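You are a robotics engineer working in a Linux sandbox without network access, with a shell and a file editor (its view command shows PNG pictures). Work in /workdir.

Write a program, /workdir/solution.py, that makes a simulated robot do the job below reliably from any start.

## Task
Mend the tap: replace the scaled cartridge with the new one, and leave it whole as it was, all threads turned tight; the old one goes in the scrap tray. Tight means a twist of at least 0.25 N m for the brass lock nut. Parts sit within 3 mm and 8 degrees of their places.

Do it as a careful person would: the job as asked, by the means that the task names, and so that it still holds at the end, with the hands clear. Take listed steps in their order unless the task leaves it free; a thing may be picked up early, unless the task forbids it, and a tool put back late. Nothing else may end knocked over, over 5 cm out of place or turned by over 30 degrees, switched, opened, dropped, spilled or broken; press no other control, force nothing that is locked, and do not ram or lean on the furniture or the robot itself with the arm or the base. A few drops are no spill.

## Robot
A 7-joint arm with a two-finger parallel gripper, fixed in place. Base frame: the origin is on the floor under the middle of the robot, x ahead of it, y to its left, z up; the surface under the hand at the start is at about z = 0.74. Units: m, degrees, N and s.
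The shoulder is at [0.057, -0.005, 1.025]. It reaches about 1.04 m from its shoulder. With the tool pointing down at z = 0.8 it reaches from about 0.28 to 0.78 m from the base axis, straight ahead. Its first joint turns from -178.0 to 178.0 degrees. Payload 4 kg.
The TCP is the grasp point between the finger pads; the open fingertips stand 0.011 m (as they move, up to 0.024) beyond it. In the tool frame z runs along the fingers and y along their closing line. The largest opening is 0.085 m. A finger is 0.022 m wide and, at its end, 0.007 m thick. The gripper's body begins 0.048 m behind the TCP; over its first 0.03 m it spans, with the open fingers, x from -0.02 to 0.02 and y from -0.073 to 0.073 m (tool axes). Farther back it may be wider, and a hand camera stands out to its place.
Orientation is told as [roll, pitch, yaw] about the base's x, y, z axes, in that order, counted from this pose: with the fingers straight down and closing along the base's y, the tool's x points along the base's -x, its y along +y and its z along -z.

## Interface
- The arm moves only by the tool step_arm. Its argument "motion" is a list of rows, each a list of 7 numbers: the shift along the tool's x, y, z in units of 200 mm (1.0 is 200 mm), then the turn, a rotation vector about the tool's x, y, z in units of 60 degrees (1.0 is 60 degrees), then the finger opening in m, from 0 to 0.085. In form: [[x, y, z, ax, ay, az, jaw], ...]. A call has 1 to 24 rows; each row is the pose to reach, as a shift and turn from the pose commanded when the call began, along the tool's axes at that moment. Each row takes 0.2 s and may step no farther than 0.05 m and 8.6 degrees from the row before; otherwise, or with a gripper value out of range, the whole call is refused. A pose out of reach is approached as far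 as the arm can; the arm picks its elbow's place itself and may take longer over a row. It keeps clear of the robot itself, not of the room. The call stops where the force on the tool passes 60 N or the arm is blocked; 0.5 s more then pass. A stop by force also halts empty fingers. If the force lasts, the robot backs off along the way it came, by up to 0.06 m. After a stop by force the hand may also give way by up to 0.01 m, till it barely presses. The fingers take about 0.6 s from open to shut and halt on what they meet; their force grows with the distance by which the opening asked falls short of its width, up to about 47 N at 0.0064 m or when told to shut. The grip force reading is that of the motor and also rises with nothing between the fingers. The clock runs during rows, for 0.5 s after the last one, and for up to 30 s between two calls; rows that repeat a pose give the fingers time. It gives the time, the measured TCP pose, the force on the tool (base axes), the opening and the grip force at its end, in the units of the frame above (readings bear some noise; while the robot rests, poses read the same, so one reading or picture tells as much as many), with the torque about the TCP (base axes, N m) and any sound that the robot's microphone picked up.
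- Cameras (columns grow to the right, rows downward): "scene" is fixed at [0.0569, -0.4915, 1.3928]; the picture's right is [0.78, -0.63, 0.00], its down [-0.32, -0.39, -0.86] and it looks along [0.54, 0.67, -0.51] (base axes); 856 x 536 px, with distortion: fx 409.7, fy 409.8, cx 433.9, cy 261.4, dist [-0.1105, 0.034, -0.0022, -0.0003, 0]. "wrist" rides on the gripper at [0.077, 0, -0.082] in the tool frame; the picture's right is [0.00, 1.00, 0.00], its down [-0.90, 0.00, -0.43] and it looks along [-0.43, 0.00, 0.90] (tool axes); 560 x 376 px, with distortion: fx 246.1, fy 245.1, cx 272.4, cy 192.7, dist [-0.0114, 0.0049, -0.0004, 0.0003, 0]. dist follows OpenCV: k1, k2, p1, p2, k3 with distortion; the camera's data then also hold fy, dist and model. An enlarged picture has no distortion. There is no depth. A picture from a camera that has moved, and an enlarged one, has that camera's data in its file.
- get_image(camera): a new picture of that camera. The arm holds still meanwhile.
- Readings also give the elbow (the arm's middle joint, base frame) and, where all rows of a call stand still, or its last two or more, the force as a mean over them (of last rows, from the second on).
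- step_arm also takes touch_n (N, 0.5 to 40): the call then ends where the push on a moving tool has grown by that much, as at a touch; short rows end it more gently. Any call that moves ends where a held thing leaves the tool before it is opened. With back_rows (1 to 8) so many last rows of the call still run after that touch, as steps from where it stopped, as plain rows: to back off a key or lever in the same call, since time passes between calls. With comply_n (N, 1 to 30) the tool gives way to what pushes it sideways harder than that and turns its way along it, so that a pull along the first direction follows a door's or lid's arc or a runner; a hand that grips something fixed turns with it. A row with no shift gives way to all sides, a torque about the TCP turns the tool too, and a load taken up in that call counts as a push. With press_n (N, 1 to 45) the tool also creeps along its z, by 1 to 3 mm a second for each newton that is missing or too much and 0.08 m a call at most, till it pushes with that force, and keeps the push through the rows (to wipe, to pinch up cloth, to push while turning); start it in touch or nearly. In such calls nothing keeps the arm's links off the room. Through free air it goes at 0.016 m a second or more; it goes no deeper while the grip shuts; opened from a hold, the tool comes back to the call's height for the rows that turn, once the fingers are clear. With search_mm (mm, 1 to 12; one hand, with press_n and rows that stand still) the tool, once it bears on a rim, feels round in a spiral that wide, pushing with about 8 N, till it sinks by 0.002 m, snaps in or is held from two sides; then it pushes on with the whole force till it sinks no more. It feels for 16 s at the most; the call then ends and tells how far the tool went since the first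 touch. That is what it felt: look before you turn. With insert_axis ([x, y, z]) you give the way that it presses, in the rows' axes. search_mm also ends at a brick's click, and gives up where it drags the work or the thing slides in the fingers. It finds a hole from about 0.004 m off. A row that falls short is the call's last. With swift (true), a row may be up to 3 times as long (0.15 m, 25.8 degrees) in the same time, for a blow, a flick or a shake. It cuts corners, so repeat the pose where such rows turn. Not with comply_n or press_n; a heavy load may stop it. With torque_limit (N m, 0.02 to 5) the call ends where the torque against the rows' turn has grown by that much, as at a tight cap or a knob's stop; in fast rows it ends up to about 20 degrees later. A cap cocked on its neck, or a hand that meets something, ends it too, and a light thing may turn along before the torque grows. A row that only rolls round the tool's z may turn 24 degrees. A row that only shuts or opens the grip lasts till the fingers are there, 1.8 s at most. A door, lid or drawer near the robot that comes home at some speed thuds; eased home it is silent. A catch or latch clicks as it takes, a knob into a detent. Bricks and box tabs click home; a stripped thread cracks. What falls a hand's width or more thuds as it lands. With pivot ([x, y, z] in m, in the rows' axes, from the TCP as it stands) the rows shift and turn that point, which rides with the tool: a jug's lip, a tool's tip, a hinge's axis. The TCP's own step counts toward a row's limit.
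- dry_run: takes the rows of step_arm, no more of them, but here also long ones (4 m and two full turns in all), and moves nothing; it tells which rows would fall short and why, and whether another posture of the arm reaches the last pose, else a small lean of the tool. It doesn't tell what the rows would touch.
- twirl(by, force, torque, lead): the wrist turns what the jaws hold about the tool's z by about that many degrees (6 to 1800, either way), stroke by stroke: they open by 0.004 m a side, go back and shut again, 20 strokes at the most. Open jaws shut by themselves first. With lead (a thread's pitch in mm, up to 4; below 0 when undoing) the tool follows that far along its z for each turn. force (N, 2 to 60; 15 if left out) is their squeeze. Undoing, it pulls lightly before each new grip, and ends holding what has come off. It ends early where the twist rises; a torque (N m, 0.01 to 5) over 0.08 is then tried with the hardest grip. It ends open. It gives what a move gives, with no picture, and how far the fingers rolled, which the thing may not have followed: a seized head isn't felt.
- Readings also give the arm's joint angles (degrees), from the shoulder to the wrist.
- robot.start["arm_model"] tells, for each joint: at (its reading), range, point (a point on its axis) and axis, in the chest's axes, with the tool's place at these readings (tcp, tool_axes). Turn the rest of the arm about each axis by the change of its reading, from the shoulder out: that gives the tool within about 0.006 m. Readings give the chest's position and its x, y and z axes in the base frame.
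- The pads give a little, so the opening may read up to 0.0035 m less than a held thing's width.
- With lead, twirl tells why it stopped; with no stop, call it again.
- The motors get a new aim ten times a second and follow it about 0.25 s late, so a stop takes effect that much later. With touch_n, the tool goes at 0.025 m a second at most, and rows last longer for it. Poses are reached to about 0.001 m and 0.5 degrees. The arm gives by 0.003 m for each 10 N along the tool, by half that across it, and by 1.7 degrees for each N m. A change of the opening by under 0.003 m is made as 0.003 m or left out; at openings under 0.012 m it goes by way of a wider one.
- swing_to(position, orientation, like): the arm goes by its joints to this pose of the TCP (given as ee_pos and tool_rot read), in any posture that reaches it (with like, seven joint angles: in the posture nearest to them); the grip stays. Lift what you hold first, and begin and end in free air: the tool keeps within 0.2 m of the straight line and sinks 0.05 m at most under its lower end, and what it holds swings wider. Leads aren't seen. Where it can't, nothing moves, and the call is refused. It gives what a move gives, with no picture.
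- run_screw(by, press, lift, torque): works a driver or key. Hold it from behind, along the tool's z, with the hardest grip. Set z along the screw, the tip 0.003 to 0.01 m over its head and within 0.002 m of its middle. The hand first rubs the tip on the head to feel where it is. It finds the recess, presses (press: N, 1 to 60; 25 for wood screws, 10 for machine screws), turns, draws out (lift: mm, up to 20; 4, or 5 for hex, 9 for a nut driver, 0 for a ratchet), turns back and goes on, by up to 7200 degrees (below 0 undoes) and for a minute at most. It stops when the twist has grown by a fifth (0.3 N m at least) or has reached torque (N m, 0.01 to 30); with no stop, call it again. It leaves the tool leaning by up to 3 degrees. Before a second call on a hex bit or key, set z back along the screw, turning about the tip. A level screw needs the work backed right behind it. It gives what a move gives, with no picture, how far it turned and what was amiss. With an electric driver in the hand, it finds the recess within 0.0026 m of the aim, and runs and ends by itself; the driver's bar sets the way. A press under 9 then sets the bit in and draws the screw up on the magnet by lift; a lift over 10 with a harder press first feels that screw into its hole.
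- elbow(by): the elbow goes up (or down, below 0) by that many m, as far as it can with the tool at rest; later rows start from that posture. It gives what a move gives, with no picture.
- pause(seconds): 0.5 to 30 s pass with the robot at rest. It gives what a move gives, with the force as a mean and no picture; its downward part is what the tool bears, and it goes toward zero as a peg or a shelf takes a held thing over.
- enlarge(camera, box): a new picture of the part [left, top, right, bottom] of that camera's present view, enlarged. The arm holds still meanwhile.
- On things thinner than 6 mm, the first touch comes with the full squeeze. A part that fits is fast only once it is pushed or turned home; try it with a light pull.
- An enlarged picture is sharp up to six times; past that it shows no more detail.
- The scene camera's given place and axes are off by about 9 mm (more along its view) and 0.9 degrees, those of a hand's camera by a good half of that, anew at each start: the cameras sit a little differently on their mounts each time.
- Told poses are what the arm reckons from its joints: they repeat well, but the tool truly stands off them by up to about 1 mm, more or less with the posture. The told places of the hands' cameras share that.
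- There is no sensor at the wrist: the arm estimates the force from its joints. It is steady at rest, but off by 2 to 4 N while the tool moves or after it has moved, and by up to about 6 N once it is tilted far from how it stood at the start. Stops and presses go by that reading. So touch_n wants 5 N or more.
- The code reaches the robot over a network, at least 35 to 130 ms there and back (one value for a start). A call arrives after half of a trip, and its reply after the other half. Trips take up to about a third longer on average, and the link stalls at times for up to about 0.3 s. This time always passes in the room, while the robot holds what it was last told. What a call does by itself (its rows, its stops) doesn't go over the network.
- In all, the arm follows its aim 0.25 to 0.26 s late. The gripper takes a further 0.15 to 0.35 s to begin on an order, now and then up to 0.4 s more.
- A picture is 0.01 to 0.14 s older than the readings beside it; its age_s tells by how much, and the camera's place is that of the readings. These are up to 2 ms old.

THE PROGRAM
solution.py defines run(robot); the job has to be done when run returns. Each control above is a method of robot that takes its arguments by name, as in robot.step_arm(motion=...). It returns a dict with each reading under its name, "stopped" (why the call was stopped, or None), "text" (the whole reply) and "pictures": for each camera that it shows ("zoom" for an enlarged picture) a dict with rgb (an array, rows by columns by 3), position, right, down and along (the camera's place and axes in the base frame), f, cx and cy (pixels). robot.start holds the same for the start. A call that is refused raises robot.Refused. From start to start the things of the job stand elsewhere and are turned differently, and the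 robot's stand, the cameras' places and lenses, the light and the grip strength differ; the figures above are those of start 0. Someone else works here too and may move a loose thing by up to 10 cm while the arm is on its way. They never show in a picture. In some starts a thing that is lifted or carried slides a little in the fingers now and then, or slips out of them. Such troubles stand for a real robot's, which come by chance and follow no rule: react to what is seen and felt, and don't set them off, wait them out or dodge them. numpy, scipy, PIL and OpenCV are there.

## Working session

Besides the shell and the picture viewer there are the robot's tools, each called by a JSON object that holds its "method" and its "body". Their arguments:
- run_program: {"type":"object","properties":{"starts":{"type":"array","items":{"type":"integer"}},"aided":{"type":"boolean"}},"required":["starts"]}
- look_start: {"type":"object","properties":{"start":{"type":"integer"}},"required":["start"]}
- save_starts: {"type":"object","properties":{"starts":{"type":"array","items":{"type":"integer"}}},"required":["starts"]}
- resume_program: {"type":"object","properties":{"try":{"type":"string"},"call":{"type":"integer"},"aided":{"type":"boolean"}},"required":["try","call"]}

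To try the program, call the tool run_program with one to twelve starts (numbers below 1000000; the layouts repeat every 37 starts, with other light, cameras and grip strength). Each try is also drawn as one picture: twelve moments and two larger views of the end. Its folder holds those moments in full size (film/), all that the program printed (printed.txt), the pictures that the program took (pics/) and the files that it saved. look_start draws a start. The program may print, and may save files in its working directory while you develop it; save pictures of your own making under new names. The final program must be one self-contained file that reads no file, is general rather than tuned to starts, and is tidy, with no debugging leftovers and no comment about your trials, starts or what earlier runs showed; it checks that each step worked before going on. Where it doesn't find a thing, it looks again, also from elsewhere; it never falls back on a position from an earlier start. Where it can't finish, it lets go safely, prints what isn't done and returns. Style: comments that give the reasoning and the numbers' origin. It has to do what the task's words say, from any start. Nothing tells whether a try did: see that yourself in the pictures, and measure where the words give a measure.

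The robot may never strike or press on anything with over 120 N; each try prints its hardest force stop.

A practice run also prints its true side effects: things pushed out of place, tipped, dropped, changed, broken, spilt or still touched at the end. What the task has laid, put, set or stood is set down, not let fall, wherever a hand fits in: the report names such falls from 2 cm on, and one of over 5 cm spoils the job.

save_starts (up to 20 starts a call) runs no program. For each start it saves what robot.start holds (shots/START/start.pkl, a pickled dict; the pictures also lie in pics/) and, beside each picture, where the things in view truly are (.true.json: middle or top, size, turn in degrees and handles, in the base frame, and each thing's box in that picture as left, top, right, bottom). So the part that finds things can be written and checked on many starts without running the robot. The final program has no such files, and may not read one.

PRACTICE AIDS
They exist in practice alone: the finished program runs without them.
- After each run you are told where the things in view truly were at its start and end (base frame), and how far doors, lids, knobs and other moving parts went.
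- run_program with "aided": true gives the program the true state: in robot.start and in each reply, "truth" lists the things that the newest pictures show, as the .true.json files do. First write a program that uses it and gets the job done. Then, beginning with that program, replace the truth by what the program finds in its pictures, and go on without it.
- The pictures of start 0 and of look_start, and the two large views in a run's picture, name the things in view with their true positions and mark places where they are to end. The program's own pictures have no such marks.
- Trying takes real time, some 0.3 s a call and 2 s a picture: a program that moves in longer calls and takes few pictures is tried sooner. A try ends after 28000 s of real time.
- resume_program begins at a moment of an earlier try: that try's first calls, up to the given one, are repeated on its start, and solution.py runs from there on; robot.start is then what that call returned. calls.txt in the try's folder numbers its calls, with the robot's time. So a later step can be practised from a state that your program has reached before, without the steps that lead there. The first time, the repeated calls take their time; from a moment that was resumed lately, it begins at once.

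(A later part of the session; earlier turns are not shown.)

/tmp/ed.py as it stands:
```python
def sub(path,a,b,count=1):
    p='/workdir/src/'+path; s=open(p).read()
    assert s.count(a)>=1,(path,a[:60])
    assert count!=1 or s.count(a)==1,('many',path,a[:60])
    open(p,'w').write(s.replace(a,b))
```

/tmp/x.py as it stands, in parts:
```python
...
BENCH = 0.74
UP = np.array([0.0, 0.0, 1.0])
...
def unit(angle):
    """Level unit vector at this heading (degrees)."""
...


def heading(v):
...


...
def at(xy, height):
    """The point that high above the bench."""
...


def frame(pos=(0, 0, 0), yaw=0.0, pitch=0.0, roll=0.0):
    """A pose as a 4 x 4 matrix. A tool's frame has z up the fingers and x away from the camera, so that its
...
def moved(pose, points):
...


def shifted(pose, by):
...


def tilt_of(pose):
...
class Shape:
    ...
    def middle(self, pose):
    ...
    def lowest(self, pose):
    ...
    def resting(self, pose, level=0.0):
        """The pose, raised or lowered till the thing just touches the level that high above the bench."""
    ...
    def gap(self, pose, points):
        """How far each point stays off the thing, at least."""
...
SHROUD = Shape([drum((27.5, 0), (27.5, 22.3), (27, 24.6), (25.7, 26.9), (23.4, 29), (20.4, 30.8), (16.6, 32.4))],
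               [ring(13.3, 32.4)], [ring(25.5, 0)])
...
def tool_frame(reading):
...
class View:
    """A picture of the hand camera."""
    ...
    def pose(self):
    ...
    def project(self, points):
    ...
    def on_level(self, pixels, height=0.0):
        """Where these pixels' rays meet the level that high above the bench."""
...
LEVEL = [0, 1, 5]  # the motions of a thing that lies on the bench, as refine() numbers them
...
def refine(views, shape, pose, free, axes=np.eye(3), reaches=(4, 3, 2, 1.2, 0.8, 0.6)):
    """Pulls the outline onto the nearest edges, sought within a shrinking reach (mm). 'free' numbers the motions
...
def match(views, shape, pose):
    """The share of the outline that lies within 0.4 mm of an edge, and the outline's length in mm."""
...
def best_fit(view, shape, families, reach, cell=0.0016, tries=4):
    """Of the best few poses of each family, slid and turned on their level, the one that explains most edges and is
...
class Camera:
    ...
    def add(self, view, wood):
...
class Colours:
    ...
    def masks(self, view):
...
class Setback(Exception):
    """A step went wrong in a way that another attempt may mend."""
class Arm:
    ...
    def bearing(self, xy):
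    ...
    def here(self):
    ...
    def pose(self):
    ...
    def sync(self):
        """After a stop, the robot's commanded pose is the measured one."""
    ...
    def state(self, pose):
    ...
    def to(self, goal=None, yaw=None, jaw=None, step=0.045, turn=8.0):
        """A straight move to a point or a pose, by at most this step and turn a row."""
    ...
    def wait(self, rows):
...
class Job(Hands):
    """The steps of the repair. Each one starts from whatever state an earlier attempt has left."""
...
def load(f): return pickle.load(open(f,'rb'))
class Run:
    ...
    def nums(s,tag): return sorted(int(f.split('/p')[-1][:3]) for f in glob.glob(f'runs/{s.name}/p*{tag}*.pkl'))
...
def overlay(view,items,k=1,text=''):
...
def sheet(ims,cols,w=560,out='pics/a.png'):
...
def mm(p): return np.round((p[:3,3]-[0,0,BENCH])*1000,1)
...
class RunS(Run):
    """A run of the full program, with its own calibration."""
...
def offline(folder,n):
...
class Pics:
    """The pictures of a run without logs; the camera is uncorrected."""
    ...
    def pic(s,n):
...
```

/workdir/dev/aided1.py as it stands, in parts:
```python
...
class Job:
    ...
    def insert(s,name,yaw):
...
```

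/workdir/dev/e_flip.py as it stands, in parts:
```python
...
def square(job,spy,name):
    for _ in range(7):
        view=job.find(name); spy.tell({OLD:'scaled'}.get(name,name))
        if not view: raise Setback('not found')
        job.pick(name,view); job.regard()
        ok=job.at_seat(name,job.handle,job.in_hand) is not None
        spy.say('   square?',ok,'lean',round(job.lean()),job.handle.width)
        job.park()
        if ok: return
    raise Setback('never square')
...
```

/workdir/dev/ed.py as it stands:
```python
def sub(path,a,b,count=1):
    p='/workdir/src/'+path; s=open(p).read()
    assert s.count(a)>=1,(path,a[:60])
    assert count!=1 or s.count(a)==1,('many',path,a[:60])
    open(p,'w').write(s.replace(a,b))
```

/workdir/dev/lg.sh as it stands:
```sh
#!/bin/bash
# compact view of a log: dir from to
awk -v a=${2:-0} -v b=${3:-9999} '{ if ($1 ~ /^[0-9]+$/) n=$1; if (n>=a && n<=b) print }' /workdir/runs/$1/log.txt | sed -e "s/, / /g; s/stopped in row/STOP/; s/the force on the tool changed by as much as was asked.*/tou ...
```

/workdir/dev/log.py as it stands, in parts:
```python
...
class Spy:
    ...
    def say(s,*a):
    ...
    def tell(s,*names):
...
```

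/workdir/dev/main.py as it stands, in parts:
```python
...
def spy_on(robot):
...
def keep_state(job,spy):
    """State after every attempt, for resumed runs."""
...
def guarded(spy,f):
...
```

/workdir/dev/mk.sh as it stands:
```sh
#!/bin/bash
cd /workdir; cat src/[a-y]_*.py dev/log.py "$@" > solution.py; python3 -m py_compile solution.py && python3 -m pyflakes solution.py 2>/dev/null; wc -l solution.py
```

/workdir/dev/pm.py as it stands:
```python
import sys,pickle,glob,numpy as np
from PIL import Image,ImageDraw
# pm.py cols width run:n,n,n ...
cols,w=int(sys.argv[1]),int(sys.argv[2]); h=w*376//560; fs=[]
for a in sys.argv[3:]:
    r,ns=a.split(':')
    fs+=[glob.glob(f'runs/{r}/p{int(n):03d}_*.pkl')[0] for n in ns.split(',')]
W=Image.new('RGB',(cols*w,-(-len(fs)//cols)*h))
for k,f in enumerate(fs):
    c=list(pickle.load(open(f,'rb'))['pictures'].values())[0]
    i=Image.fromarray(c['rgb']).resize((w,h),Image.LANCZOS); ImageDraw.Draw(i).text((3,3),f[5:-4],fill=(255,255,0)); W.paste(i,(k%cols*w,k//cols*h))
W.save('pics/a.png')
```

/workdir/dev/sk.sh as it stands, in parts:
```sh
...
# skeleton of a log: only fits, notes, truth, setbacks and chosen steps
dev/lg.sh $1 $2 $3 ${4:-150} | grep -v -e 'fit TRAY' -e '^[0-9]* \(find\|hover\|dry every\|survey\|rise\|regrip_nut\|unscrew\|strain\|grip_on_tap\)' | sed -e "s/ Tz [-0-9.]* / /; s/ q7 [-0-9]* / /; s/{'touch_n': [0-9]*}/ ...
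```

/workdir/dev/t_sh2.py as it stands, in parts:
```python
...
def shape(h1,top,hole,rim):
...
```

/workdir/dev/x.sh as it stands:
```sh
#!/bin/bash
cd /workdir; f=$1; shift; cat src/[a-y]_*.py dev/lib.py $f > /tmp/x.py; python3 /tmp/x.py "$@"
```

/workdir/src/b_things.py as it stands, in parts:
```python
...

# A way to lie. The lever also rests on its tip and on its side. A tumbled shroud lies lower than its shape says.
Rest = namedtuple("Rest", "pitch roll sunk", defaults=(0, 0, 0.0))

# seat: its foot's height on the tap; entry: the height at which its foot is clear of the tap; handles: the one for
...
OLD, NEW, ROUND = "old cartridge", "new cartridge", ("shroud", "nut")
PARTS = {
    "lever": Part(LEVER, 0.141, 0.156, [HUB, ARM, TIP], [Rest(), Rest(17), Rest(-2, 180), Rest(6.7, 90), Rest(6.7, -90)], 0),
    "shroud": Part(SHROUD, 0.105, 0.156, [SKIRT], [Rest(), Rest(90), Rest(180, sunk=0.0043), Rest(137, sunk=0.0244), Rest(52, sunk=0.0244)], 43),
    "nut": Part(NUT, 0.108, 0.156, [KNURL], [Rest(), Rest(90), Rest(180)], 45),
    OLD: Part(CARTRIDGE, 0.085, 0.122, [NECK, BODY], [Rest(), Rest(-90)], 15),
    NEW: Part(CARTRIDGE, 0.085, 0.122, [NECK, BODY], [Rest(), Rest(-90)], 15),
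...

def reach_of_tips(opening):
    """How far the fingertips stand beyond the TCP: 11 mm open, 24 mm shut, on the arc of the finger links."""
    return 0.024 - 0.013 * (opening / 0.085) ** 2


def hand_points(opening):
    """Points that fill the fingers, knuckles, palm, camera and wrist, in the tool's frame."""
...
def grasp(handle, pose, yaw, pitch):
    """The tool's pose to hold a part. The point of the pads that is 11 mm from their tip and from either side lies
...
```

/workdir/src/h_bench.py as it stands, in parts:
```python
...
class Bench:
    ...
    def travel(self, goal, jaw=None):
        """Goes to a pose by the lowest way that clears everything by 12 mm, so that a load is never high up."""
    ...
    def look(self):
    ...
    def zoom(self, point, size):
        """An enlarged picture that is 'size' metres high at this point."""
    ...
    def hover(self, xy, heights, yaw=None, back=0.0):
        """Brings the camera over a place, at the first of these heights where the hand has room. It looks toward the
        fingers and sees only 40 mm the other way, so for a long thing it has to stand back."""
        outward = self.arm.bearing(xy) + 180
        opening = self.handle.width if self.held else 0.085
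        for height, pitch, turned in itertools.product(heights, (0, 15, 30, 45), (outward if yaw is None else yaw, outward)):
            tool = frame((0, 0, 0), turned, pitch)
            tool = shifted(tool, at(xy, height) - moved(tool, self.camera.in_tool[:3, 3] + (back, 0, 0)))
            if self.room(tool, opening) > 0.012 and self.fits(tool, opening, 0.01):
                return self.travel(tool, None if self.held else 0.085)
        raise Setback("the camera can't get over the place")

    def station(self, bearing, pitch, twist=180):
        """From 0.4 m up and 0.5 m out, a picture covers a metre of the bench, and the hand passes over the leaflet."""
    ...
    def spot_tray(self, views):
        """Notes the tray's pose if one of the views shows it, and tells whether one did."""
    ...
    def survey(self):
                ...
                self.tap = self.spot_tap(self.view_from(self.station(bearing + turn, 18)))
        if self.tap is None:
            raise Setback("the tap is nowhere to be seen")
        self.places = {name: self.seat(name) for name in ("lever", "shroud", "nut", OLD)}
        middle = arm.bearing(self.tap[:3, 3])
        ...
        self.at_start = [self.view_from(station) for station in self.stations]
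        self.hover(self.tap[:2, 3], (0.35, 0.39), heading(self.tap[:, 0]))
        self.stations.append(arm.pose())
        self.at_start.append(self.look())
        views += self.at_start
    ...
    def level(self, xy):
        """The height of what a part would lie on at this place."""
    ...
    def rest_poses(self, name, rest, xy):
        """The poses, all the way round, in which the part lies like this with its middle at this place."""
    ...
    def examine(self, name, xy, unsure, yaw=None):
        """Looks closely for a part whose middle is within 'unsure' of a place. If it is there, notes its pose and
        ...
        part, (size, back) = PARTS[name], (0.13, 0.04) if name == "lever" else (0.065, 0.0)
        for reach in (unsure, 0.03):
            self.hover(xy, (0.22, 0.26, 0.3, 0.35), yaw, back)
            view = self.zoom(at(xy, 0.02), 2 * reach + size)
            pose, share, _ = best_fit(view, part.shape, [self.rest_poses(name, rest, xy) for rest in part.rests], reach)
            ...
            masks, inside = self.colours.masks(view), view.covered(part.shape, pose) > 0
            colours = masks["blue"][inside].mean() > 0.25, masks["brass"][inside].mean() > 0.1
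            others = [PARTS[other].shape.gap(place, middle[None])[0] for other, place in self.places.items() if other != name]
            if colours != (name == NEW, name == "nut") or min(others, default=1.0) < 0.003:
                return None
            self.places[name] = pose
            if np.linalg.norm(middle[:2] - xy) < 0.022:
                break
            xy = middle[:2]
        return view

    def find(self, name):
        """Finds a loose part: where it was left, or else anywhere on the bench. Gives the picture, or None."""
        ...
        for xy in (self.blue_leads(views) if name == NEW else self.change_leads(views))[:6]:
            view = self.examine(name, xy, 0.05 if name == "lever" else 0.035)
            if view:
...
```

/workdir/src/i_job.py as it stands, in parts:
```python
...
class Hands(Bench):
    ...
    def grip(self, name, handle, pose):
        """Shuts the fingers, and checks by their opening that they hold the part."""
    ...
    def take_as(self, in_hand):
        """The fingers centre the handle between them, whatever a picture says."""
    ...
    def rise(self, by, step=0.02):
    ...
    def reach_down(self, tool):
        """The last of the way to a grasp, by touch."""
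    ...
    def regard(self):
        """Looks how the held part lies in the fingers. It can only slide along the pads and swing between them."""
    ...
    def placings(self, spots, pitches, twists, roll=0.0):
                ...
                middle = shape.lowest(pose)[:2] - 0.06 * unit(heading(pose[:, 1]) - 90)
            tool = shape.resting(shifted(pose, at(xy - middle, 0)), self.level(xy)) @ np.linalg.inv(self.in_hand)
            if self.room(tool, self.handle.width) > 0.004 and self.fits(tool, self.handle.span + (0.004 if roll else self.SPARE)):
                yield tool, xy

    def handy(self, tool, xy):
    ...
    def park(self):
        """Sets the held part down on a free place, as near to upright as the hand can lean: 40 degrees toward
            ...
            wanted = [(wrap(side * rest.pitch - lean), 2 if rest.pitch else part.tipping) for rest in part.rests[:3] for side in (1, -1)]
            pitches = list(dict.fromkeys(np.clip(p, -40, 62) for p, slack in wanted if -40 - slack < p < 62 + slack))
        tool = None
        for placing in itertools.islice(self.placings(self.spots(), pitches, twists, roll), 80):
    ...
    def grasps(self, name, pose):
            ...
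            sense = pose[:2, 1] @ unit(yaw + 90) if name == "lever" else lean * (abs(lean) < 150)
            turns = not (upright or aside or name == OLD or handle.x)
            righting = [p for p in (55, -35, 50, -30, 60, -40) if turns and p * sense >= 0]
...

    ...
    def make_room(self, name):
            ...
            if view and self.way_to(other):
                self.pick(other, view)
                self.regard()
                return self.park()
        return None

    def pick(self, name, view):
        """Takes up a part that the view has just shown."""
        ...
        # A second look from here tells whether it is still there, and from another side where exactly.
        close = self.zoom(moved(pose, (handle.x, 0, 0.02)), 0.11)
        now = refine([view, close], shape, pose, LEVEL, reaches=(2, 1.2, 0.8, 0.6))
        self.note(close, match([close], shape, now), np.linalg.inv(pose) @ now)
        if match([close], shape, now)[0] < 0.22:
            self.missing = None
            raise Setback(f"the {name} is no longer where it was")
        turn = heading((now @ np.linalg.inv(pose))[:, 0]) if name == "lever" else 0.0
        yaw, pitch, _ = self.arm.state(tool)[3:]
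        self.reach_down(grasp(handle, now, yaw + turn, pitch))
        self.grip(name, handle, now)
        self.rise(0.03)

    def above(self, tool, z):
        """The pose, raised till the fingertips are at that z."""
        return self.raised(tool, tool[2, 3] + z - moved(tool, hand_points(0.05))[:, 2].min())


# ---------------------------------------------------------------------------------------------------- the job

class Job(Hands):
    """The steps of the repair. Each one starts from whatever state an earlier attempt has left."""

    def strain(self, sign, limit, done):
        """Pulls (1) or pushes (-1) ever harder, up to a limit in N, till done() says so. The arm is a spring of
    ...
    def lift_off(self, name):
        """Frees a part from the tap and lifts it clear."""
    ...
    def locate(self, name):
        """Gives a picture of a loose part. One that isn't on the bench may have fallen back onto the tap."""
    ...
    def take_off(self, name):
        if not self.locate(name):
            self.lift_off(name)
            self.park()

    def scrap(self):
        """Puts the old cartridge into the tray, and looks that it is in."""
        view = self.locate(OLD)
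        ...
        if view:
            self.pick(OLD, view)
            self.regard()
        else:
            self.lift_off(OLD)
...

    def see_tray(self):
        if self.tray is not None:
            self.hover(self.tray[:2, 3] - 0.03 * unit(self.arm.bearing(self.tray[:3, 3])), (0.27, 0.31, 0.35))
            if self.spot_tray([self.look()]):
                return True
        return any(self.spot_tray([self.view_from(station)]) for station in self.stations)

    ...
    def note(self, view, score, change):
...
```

```bash
cd /workdir && dev/lg.sh 025_start101 0 99 130 | sed 's/ Tz [-0-9.]*//' | head -50
```

```text
1 hover t79.9 n3 [488.6 -162.6 138.9] [0.1 -0.3 159.3] F [-0.41 1.08 0.46] op 85.1 0 q7 -20  
  T dome shroud [0.562 -0.2 0.749] 140.0 tilt 79 [0.719 0.779]
   fit SHROUD 0.46 [548.9 -188.5 2.6] [0 80.0 -40.6] 198
3 test t83.0 n5 [558.4 -195.7 59.9] [-0.2 -0.1 139.5] F [-0.76 -0.05 -0.17] op 80.3 0 q7 -36  
  T dome shroud [0.563 -0.201 0.749] 140.0 tilt 79 [0.719 0.779]
   fit SHROUD 0.58 [549.1 -187.7 2.6] [0 80.0 -41.1] 173
5 test t85.7 n7 [558.5 -194.8 19.7] [-0.2 -0.1 139.6] F [0 -0.3 0.1] op 80.3 0 q7 -37 {'touch_n': 9} 
####  across None
6 test t87.8 n3 [558.7 -195.0 19.9] [-0.3 0 139.5] F [-0.77 -0.7 0.27] op 55.5 34 q7 -37  
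  T dome shroud [0.565 -0.202 0.773] 173.0 tilt 57 [0.734 0.812]
8 test t89.3 n4 [559.0 -194.8 24.9] [-0.3 0 139.5] F [-1.0 -0.37 -0.67] op 55.5 34 q7 -37  
9 test t90.7 n4 [558.8 -195.1 29.6] [-0.2 0 139.5] F [0.17 -0.13 0.17] op 55.5 34 q7 -36  
10 test t92.1 n4 [558.5 -195.1 35.2] [-0.2 0 139.5] F [-0.05 0.38 -0.54] op 55.5 34 q7 -36  
  T dome shroud [0.565 -0.202 0.788] 173.0 tilt 57 [0.749 0.827]
12 test t93.6 n4 [558.8 -194.7 39.3] [-0.3 0 139.5] F [0.34 0.55 -1.2] op 55.5 34 q7 -37  
13 test t95.0 n4 [558.8 -194.5 45.2] [-0.2 0 139.5] F [0.41 0.07 -1.55] op 55.5 34 q7 -37  
14 test t96.4 n4 [558.8 -195.0 50.2] [-0.2 0 139.5] F [0.01 0.64 -0.49] op 55.5 34 q7 -37  
  T dome shroud [0.565 -0.202 0.803] 173.0 tilt 57 [0.764 0.842]
16 test t97.9 n4 [558.5 -195.1 55.2] [-0.3 0 139.5] F [0.45 0.49 -1.39] op 55.5 34 q7 -36  
17 test t99.3 n4 [558.8 -195.2 59.9] [-0.2 0 139.5] F [-1.05 0.98 -0.25] op 55.5 34 q7 -36  
18 test t100.7 n4 [558.7 -195.0 65.0] [-0.3 0 139.5] F [-0.3 0.06 -0.82] op 55.5 34 q7 -36  
  T dome shroud [0.565 -0.202 0.818] 173.0 tilt 57 [0.779 0.857]
20 test t102.2 n4 [558.6 -194.8 70.2] [-0.3 0 139.5] F [-0.58 0.59 -1.13] op 55.5 34 q7 -36  
21 test t105.0 n11 [558.7 -194.9 20.1] [-0.3 -0.1 139.6] F [0 -0.2 0.4] op 55.5 35 q7 -37 {'touch_n': 6} 
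  T dome shroud [0.565 -0.202 0.773] 173.0 tilt 57 [0.734 0.812]
23 test t106.9 n3 [558.7 -194.9 20.1] [-0.3 -0.1 139.6] F [0.01 -0.27 0.08] op 75.1 0 q7 -37  
24 rise t108.0 n3 [558.5 -195.9 70.4] [-0.3 0 139.6] F [-0.1 0.4 -0.4] op 75.1 0 q7 -36  
25 hover t109.5 n4 [486.9 -168.3 138.6] [0 0 158.5] F [-0.69 0.28 -0.44] op 85.1 0 q7 -20  
  T dome shroud [0.622 -0.231 0.731] -35.0 tilt 180 [0.715 0.747]
   fit SHROUD 0.23 [583.6 -169.7 27.5] [-180.0 90.0 0] 185
>>> free now
```

```bash
cd /workdir && python3 dev/pm.py 3 520 025_start101:4,7,19,22,26; ls runs/025_start101/film | head -20; grep -h "T .*shroud" runs/0{19,20,21}*/log.txt | awk '$0 !~ /tilt 0 /' | sort -u | head -30
```

```text
00_79s.png
01_79s.png
02_86s.png
03_86s.png
04_92s.png
05_92s.png
06_98s.png
07_98s.png
08_105s.png
09_105s.png
10_110s.png
11_110s.png
     T chrome dome shroud [-0.096, -0.392, 0.756] 136.0 tilt 180 [0.74, 0.772]
     T chrome dome shroud [-0.097, -0.391, 0.786] 135.0 tilt 180 [0.77, 0.802]
     T chrome dome shroud [0.009, -0.376, 0.768] 174.0 tilt 90 [0.732, 0.804]
     T chrome dome shroud [0.01, -0.376, 0.798] 174.0 tilt 90 [0.762, 0.833]
     T chrome dome shroud [0.01, -0.377, 0.768] 174.0 tilt 90 [0.732, 0.803]
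     T chrome dome shroud [0.01, -0.377, 0.798] 174.0 tilt 90 [0.762, 0.833]
     T chrome dome shroud [0.014, -0.377, 0.768] 174.0 tilt 90 [0.739, 0.796]
     T chrome dome shroud [0.014, -0.377, 0.768] 175.0 tilt 90 [0.739, 0.797]
     T chrome dome shroud [0.014, -0.377, 0.798] 174.0 tilt 90 [0.769, 0.826]
     T chrome dome shroud [0.014, -0.377, 0.798] 174.0 tilt 90 [0.769, 0.827]
     T chrome dome shroud [0.023, -0.378, 0.798] 174.0 tilt 90 [0.769, 0.827]
     T chrome dome shroud [0.024, -0.377, 0.768] 174.0 tilt 90 [0.739, 0.797]
     T chrome dome shroud [0.031, -0.378, 0.768] 174.0 tilt 90 [0.738, 0.797]
     T chrome dome shroud [0.031, -0.378, 0.797] 174.0 tilt 90 [0.768, 0.826]
     T chrome dome shroud [0.031, -0.382, 0.768] 174.0 tilt 90 [0.739, 0.797]
     T chrome dome shroud [0.031, -0.382, 0.797] 174.0 tilt 90 [0.768, 0.826]
     T chrome dome shroud [0.035, -0.378, 0.798] 174.0 tilt 90 [0.762, 0.833]
     T chrome dome shroud [0.035, -0.379, 0.768] 174.0 tilt 90 [0.732, 0.803]
     T chrome dome shroud [0.035, -0.379, 0.797] 174.0 tilt 90 [0.762, 0.833]
     T chrome dome shroud [0.187, -0.363, 0.884] 172.0 tilt 72 [0.844, 0.924]
     T chrome dome shroud [0.286, -0.367, 0.739] -37.0 tilt 109 [0.708, 0.77]
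     T chrome dome shroud [0.365, -0.339, 0.739] -37.0 tilt 109 [0.708, 0.77]
     T chrome dome shroud [0.456, -0.304, 0.739] -36.0 tilt 109 [0.708, 0.77]
     T chrome dome shroud [0.457, 0.144, 0.808] -120.0 tilt 75 [0.769, 0.848]
     T chrome dome shroud [0.464, 0.204, 0.798] -64.0 tilt 90 [0.767, 0.828]
     T chrome dome shroud [0.465, 0.2, 0.798] -64.0 tilt 90 [0.769, 0.828]
     T chrome dome shroud [0.465, 0.201, 0.768] -64.0 tilt 90 [0.739, 0.797]
     T chrome dome shroud [0.465, 0.204, 0.768] -64.0 tilt 90 [0.737, 0.798]
     T chrome dome shroud [0.466, 0.197, 0.798] 110.0 tilt 90 [0.769, 0.826]
     T chrome dome shroud [0.466, 0.198, 0.768] 116.0 tilt 90 [0.739, 0.797]
```

View /workdir/pics/a.png

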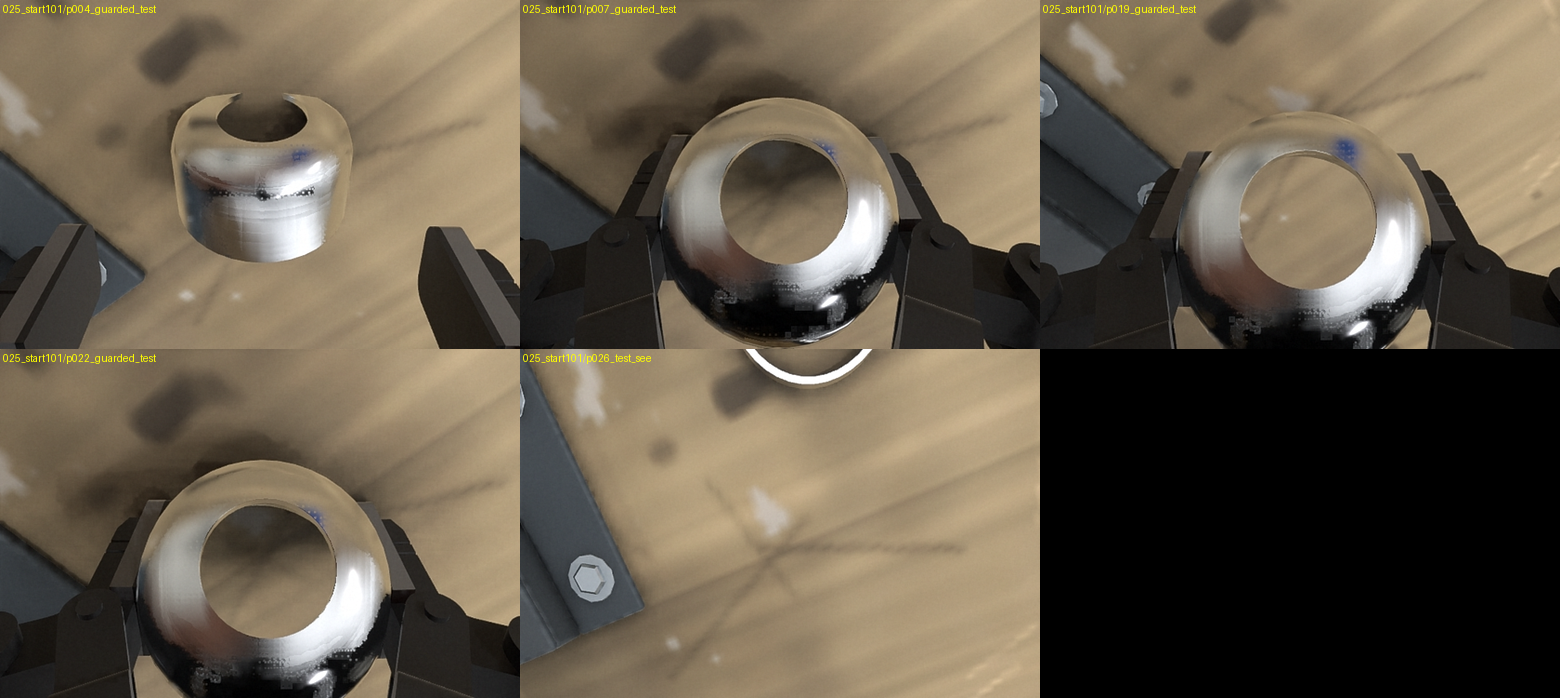

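```bash
cd /workdir && cat > /tmp/e.py <<'EOF'
import sys; sys.path.insert(0,'dev')
from ed import sub
sub('b_things.py','''# A way to lie. The lever also rests on its tip and on its side. A tumbled shroud lies lower than its shape says.
Rest = namedtuple("Rest", "pitch roll sunk", defaults=(0, 0, 0.0))
''','''# A way to lie. The lever also rests on its tip and on its side. A shroud that has fallen may jam in the bench's top
# at any tilt, about 23 mm deep, and creep along there.
Rest = namedtuple("Rest", "pitch roll sunk", defaults=(0, 0, 0.0))
JAMMED = [Rest(pitch, sunk=0.023) for pitch in (52, 66, 80, 94, 108, 122, 136, 158, 180)]
''')
sub('b_things.py','[Rest(), Rest(90), Rest(180, sunk=0.0043), Rest(137, sunk=0.0244), Rest(52, sunk=0.0244)], 43)','[Rest(), Rest(90), Rest(180, sunk=0.002)] + JAMMED, 35)')
sub('h_bench.py','''        for height, pitch, turned in itertools.product(heights, (0, 15, 30, 45), (outward if yaw is None else yaw, outward)):''',
'''        yaws = [outward] if yaw is None else [yaw, yaw + 180, outward]
        for height, pitch, turned in itertools.product(heights, (0, 15, 30, 45), yaws):''')
sub('h_bench.py','''                return self.travel(tool, None if self.held else 0.085)
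        raise Setback("the camera can't get over the place")
''','''                self.travel(tool, None if self.held else 0.085)
                return True
        return False
''')
sub('h_bench.py','''        self.hover(self.tap[:2, 3], (0.35, 0.39), heading(self.tap[:, 0]))
''','''        if not self.hover(self.tap[:2, 3], (0.35, 0.39), heading(self.tap[:, 0])):
            raise Setback("the camera can't get over the tap")
''')
sub('h_bench.py','''        for reach in (unsure, 0.03):
            self.hover(xy, (0.22, 0.26, 0.3, 0.35), yaw, back)
''','''        view = None
        for reach in (unsure, 0.03):
            if not self.hover(xy, (0.22, 0.26, 0.3, 0.35), yaw, back):
                break
''')
sub('h_bench.py','''            colours = masks["blue"][inside].mean() > 0.25, masks["brass"][inside].mean() > 0.1
            others = [PARTS[other].shape.gap(place, middle[None])[0] for other, place in self.places.items() if other != name]
            if colours != (name == NEW, name == "nut") or min(others, default=1.0) < 0.003:
                return None
            self.places[name] = pose
            if np.linalg.norm(middle[:2] - xy) < 0.022:
                break
            xy = middle[:2]
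''','''            blue, brass = masks["blue"][inside].mean() > 0.25, masks["brass"][inside].mean() > 0.1
            others = [PARTS[other].shape.gap(place, middle[None])[0] for other, place in self.places.items() if other != name]
            # Glare bleaches brass, so that colour only settles a doubtful match.
            if blue != (name == NEW) or (share < 0.6 and brass != (name == "nut")) or min(others, default=1.0) < 0.003:
                return None
            self.places[name] = pose
            if name == "nut" and 30 < tilt_of(pose) < 150:
                # Which face of a nut on its side is the open one shows only from along its axis.
                yaw, back = heading(pose[:, 2]), 0.11
            elif np.linalg.norm(middle[:2] - xy) < 0.022 or jammed(name, pose):
                break
            xy = middle[:2]
''')
sub('h_bench.py','''self.examine(name, xy, 0.05 if name == "lever" else 0.035)''','self.examine(name, xy, 0.05)')
sub('b_things.py','''def reach_of_tips(opening):''','''def jammed(name, pose):
    return PARTS[name].shape.lowest(pose)[2] < BENCH - 0.01


def reach_of_tips(opening):''')
sub('i_job.py','''        if self.tray is not None:
            self.hover(self.tray[:2, 3] - 0.03 * unit(self.arm.bearing(self.tray[:3, 3])), (0.27, 0.31, 0.35))
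            if self.spot_tray([self.look()]):
                return True
''','''        if self.tray is not None:
            near = self.tray[:2, 3] - 0.03 * unit(self.arm.bearing(self.tray[:3, 3]))
            if self.hover(near, (0.27, 0.31, 0.35)) and self.spot_tray([self.look()]):
                return True
''')
sub('i_job.py','turns = not (upright or aside or name == OLD or handle.x)','turns = not (upright or aside or name == OLD or handle.x or jammed(name, pose))')
sub('i_job.py','''        close = self.zoom(moved(pose, (handle.x, 0, 0.02)), 0.11)
        now = refine([view, close], shape, pose, LEVEL, reaches=(2, 1.2, 0.8, 0.6))
        self.note(close, match([close], shape, now), np.linalg.inv(pose) @ now)
        if match([close], shape, now)[0] < 0.22:
            self.missing = None
            raise Setback(f"the {name} is no longer where it was")
        turn = heading((now @ np.linalg.inv(pose))[:, 0]) if name == "lever" else 0.0
        yaw, pitch, _ = self.arm.state(tool)[3:]
        self.reach_down(grasp(handle, now, yaw + turn, pitch))
        self.grip(name, handle, now)
        self.rise(0.03)
''','''        close = self.zoom(moved(pose, (handle.x, 0, 0.02)), 0.11)
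        now = refine([view, close], shape, pose, LEVEL, reaches=(2, 1.2, 0.8, 0.6))
        share = match([close], shape, now)[0]
        if name in ROUND and 30 < tilt_of(pose) < 150 or jammed(name, pose):
            # It may have rolled on since.
            now, share, _ = best_fit(close, shape, [[pose]], 0.035)
        self.note(close, (share,), np.linalg.inv(pose) @ now)
        if share < 0.22:
            self.missing = None
            raise Setback(f"the {name} is no longer where it was")
        turn = heading((now @ np.linalg.inv(pose))[:, 0]) if name == "lever" else 0.0
        yaw, pitch, _ = self.arm.state(tool)[3:]
        self.arm.to(self.arm.pos + (now - pose)[:3, 3])
        self.reach_down(grasp(handle, now, yaw + turn, pitch))
        self.grip(name, handle, now)
        if jammed(name, now):
            # The pinch makes it spring up onto the bench, at a new tilt.
            poses = [frame((0, 0, 0), yaw, tilt) for tilt in range(0, 360, 10)]
            poses = [shape.resting(shifted(each, shape.middle(now) - shape.middle(each))) for each in poses]
            now = best_fit(self.zoom(shape.middle(poses[0]), 0.1), shape, [poses], 0.012, tries=12)[0]
            self.take_as(np.linalg.inv(tool_frame(self.arm.reading)) @ now)
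        self.rise(0.03)
''')
sub('i_job.py','''            pitches = list(dict.fromkeys(np.clip(p, -40, 62) for p, slack in wanted if -40 - slack < p < 62 + slack))
''','''            pitches = list(dict.fromkeys([np.clip(p, -40, 62) for p, slack in wanted if -40 - slack < p < 62 + slack] + [0]))
''')
sub('i_job.py','''            tool = shape.resting(shifted(pose, at(xy - middle, 0)), self.level(xy)) @ np.linalg.inv(self.in_hand)
''','''            tool = shape.resting(shifted(pose, at(xy - middle, 0)), self.level(xy)) @ np.linalg.inv(self.in_hand)
            # If the fingertips reach lower than the part, they touch first and it drops the last few mm.
            tool = shifted(tool, np.clip(BENCH + 0.002 - moved(tool, hand_points(self.handle.width))[:, 2].min(), 0, 0.008) * UP)
''')
sub('i_job.py','''    def scrap(self):''','''    def stand_up(self):
        """A round part that lies on its side may roll away, so none is left lying."""
        for name in ("shroud", "nut", NEW):
            for _ in range(6):
                if name in self.places and tilt_of(self.places[name]) < 30 and name not in self.tipped:
                    break
                view = self.locate(name)
                self.tipped.discard(name)
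                if view and tilt_of(self.places[name]) > 30:
                    self.pick(name, view)
                    self.regard()
                    self.park()

    def scrap(self):''')
EOF
python3 /tmp/e.py; grep -n "tipped" src/*.py
```

```text
src/i_job.py:399:                if name in self.places and tilt_of(self.places[name]) < 30 and name not in self.tipped:
src/i_job.py:402:                self.tipped.discard(name)
```

```bash
cd /workdir && cat > /tmp/e.py <<'EOF'
import sys; sys.path.insert(0,'dev')
from ed import sub
sub('i_job.py','''            for _ in range(6):
                if name in self.places and tilt_of(self.places[name]) < 30 and name not in self.tipped:
                    break
                view = self.locate(name)
                self.tipped.discard(name)
                if view and tilt_of(self.places[name]) > 30:
                    self.pick(name, view)
                    self.regard()
                    self.park()
''','''            for _ in range(6):
                if name in self.places and tilt_of(self.places[name]) < 30:
                    break
                view = self.find(name)
                if not view:
                    raise Setback(f"the {name} is nowhere to be seen")
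                if tilt_of(self.places[name]) > 30:
                    self.pick(name, view)
                    self.park()
''')
sub('i_job.py','''            self.lift_off(name)
            self.park()

    def stand_up''','''            self.lift_off(name)
            self.park()
        self.stand_up()

    def stand_up''')
sub('i_job.py','''                self.pick(other, view)
                self.regard()
''','''                self.pick(other, view)
''')
sub('i_job.py','''            self.pick(OLD, view)
            self.regard()
''','''            self.pick(OLD, view)
''')
sub('i_job.py','''                self.pick(name, view)
                self.regard()
''','''                self.pick(name, view)
''')
sub('i_job.py','''@ now)
        self.rise(0.03)
''','''@ now)
        self.rise(0.03)
        self.regard()
''')
sub('h_bench.py','''        view = None
        for reach''','''        view = pose = None
        for reach''')
sub('h_bench.py','''            self.places[name] = pose
            if name == "nut" and 30''','''            if name == "nut" and 30''')
sub('h_bench.py','''            xy = middle[:2]
        return view
''','''            xy = middle[:2]
        if view:
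            self.places[name] = pose
        return view
''')
EOF
python3 /tmp/e.py
sed -i 's/job.pick(name,view); job.regard()/job.pick(name,view)/' dev/e_flip.py
cat > /tmp/t5.py <<'EOF'
J=offline('022_start101',46); ims=[]
R=RunS('022_start101') if 0 else None
def V(run,n):
    d=load(glob.glob(f'runs/{run}/p{n:03d}_*.pkl')[0]); p=d['pictures']; return View(p.get('zoom') or p['wrist'],J.camera,d['reading']['opening']),d
for run,n,yaw in (('025_start101',7,139.5),):
    v,d=V(run,n); shape=SHROUD; mid=np.array([0.5585,-0.195,0.75])
    poses=[frame((0,0,0),yaw,t) for t in range(0,360,10)]; poses=[shape.resting(shifted(e,mid-shape.middle(e))) for e in poses]
    t0=time.time(); p,s,l=best_fit(v,shape,[poses],0.012,tries=12); print(mm(p),round(tilt_of(p)),s,l,shape.middle(p),time.time()-t0); ims.append(overlay(v,[(shape,p)]))
P=Pics('022_start101'); J.tap=J.tray=None
for n in (58,82,182,186,197):
    v=View(P.pic(n),J.camera,0.085); xy=v.on_level([[280,188]],0.01)[0]; t0=time.time()
    p,s,l=best_fit(v,SHROUD,[J.rest_poses('shroud',r,xy) for r in PARTS['shroud'].rests],0.05); print(n,round(tilt_of(p)),jammed('shroud',p),round(s,2),round(time.time()-t0,1))
for run in ('019_start0','019_start48','019_start57','019_start58','019_start6','019_start69','020_start13','020_start4','020_start48','020_start57','020_start6','020_start69','017_start55','017_start65'):
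    R=RunS(run); seen=set()
    for n in R.nums('examine'):
        v=R.view(n); T=[t for k,t in v.truth.items() if 'shroud' in k]
        if not T or T[0]['centre'][2]>0.78: continue
        xy=np.array(T[0]['centre'][:2]); px=v.project(at(xy,0.01)); key=(T[0]['tilt']//5,T[0]['centre'][2]>0.752)
        if abs(px[0]-280)>150 or abs(px[1]-188)>100 or key in seen: continue
        seen.add(key); p,s,l=best_fit(v,SHROUD,[J.rest_poses('shroud',r,xy) for r in PARTS['shroud'].rests],0.03)
        print(run,n,'true',T[0]['tilt'],T[0]['centre'][2],'fit',round(tilt_of(p)),jammed('shroud',p),round(s,2),np.round((SHROUD.middle(p)[:2]-xy)*1000)); ims.append(overlay(v,[(SHROUD,p)],text=f'{run} {n}'))
sheet(ims[:20],5,360)
EOF
dev/x.sh /tmp/t5.py 2>&1 | grep -v Gimbal
```

```text
[ 555.  -191.6   21.1] 50 0.593559314542958 149.60217388036713 [ 0.56174382 -0.19785737  0.76902228] 0.3628418445587158
58 80 True 0.58 3.6
82 80 True 0.59 3.5
182 80 True 0.63 3.5
186 80 True 0.57 3.4
197 80 True 0.61 3.2
019_start0 131 true 0 0.756 fit 0 False 0.73 [-1.  0.]
019_start0 221 true 137 0.741 fit 136 True 0.59 [ 1. -1.]
019_start48 96 true 0 0.756 fit 0 False 0.76 [ 1. -1.]
019_start48 125 true 137 0.741 fit 136 True 0.58 [ 1. -3.]
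019_start57 111 true 0 0.756 fit 0 False 0.68 [0. 1.]
019_start57 139 true 137 0.741 fit 136 True 0.56 [-1. -2.]
019_start57 216 true 81 0.75 fit 80 True 0.63 [ 0. -0.]
019_start58 114 true 0 0.756 fit 0 False 0.63 [-0.  1.]
019_start6 95 true 0 0.756 fit 0 False 0.71 [-1. -0.]
019_start6 124 true 109 0.739 fit 108 True 0.42 [3. 4.]
019_start69 116 true 0 0.756 fit 0 False 0.67 [-1. -0.]
020_start13 61 true 0 0.756 fit 0 False 0.7 [-0. -1.]
020_start13 87 true 180 0.756 fit 180 False 0.7 [-0. -1.]
020_start13 101 true 90 0.768 fit 90 False 0.62 [2. 1.]
020_start4 126 true 0 0.756 fit 0 False 0.58 [-0. -0.]
020_start4 154 true 180 0.756 fit 180 False 0.68 [-1.  0.]
020_start4 168 true 90 0.768 fit 90 False 0.55 [-1. -1.]
020_start48 84 true 0 0.756 fit 0 False 0.69 [ 1. -2.]
020_start48 111 true 52 0.747 fit 52 True 0.62 [2. 1.]
020_start57 96 true 0 0.756 fit 0 False 0.62 [0. 0.]
020_start57 135 true 90 0.768 fit 90 False 0.62 [1. 1.]
020_start6 108 true 0 0.756 fit 0 False 0.67 [-1. -1.]
020_start6 134 true 137 0.741 fit 136 True 0.61 [ 1. -1.]
020_start6 136 true 58 0.747 fit 66 True 0.43 [ 3. -0.]
020_start69 84 true 0 0.756 fit 0 False 0.63 [-0. -0.]
020_start69 111 true 56 0.746 fit 52 True 0.41 [-3. -1.]
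017_start65 125 true 0 0.756 fit 0 False 0.7 [0. 0.]
```

View /workdir/pics/a.png

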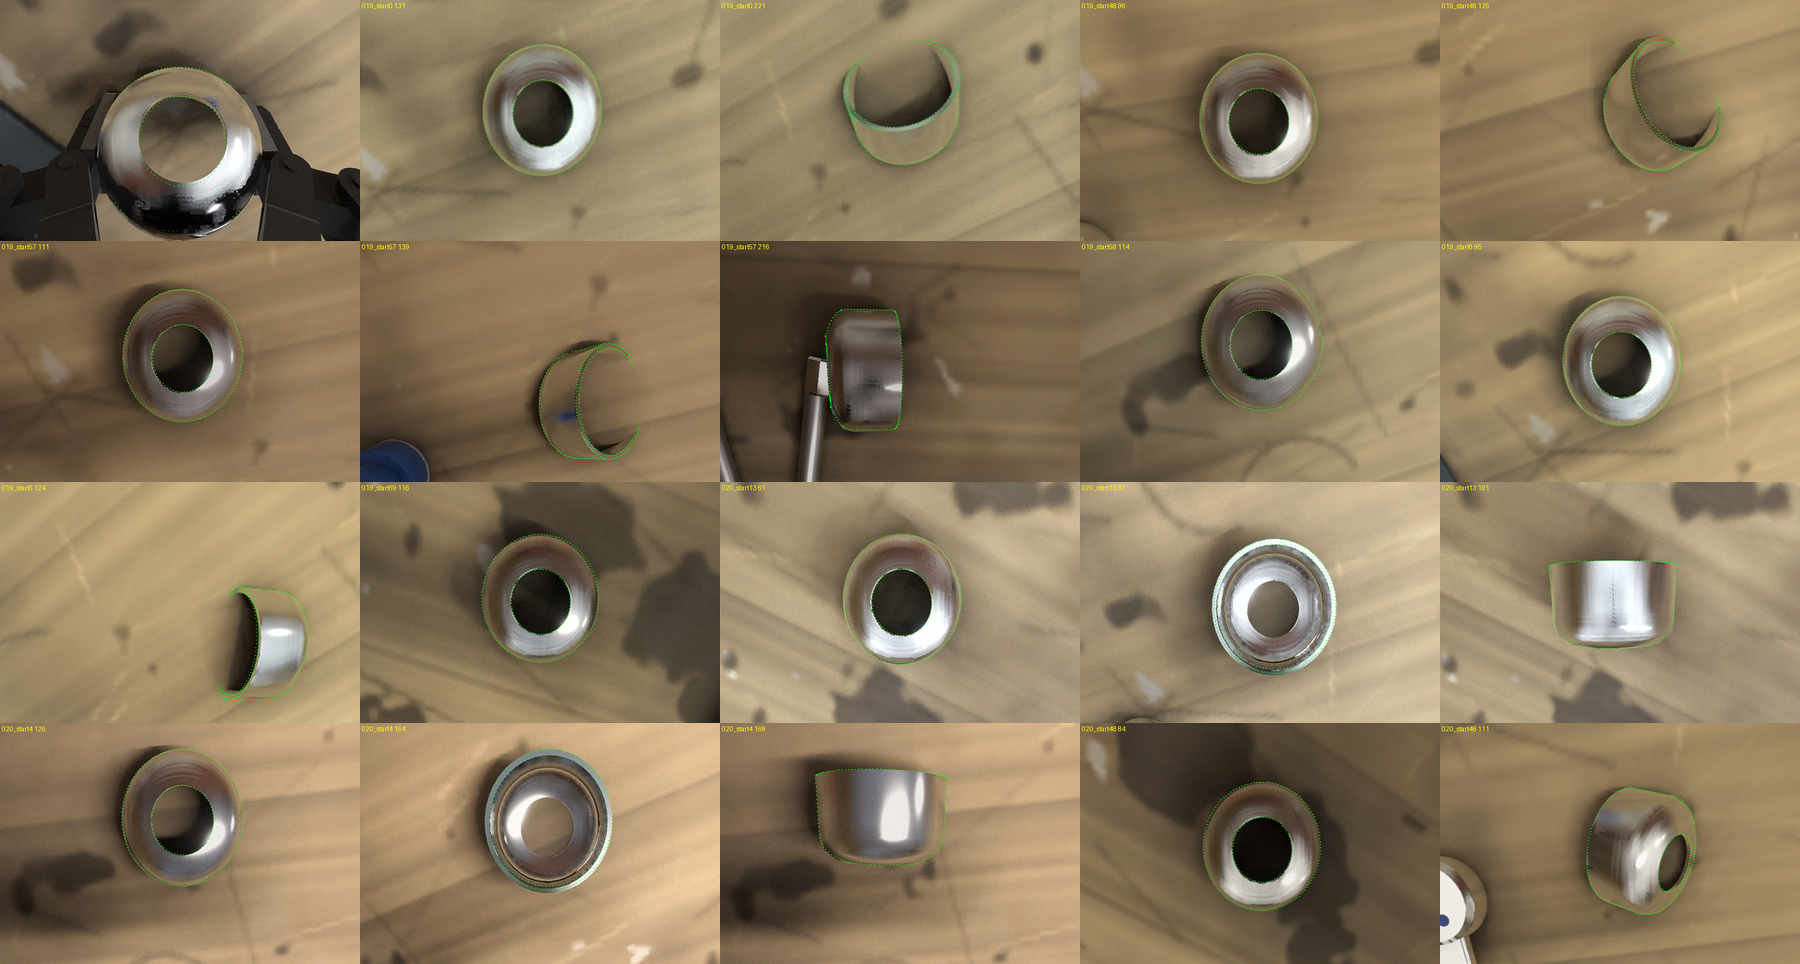

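```bash
cd /workdir && sed -i 's/for pitch in (52, 66, 80, 94, 108, 122, 136, 158, 180)\]/for pitch in (55, 80, 108, 136, 160, 180)]/' src/b_things.py && cat > dev/e_drop.py <<'EOF'
def run(robot):
    spy=spy_on(robot); job=Job(spy); keep_state(job,spy)
    rng=np.random.default_rng(int(abs(spy.start['ee_pos'][0]*1e5)+abs(spy.start['ee_pos'][1]*1e7))+SEED)
    plan={k:rng.random()<p for k,p in ODDS.items()}; arm=job.arm; real=arm.run; phase=['']
    att=job.attempt
    def attempt(step,*n): phase[0]=step.__name__; return att(step,*n)
    job.attempt=attempt
    def run_(**o):
        key=(job.held,'on' if phase[0]=='put_on' else 'off')
        if plan.get(key) and sys._getframe(2).f_code.co_name=='travel' and len(arm.queue)>=6:
            plan[key]=False; q=arm.queue; k=int(rng.integers(0,max(1,len(q)-5)))
            arm.queue=q[:k]+[(s,min(0.085,job.handle.width+0.014)) for s,_ in q[k:k+3]]; real()
            print('MONKEY drops',*key,'at',np.round((arm.here()-[0,0,BENCH])*1000).tolist())
            arm.sync(); arm.to(jaw=0.0).wait(1); real(); arm.sync()
            if arm.reading['opening']>0.005: arm.to(jaw=0.085).wait(2); real(); arm.to(arm.pos+0.03*UP).to(jaw=0.0).wait(1); real()
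            return 'the held thing left the tool'
        return real(**o)
    arm.run=run_
    find=job.find
    def find_(name):
        v=find(name); spy.say('   found',name,bool(v)); spy.tell({OLD:'scaled'}.get(name,name)); return v
    job.find=find_
    guarded(spy,job.mend)
SEED=0
ODDS={('lever','off'):0.3,('shroud','off'):0.8,('nut','off'):0.4,(OLD,'off'):0.25,(NEW,'on'):0.25,('nut','on'):0.25,('shroud','on'):0.4,('lever','on'):0.3}
EOF
dev/mk.sh dev/main.py dev/e_drop.py
```

```text
1674 solution.py
```

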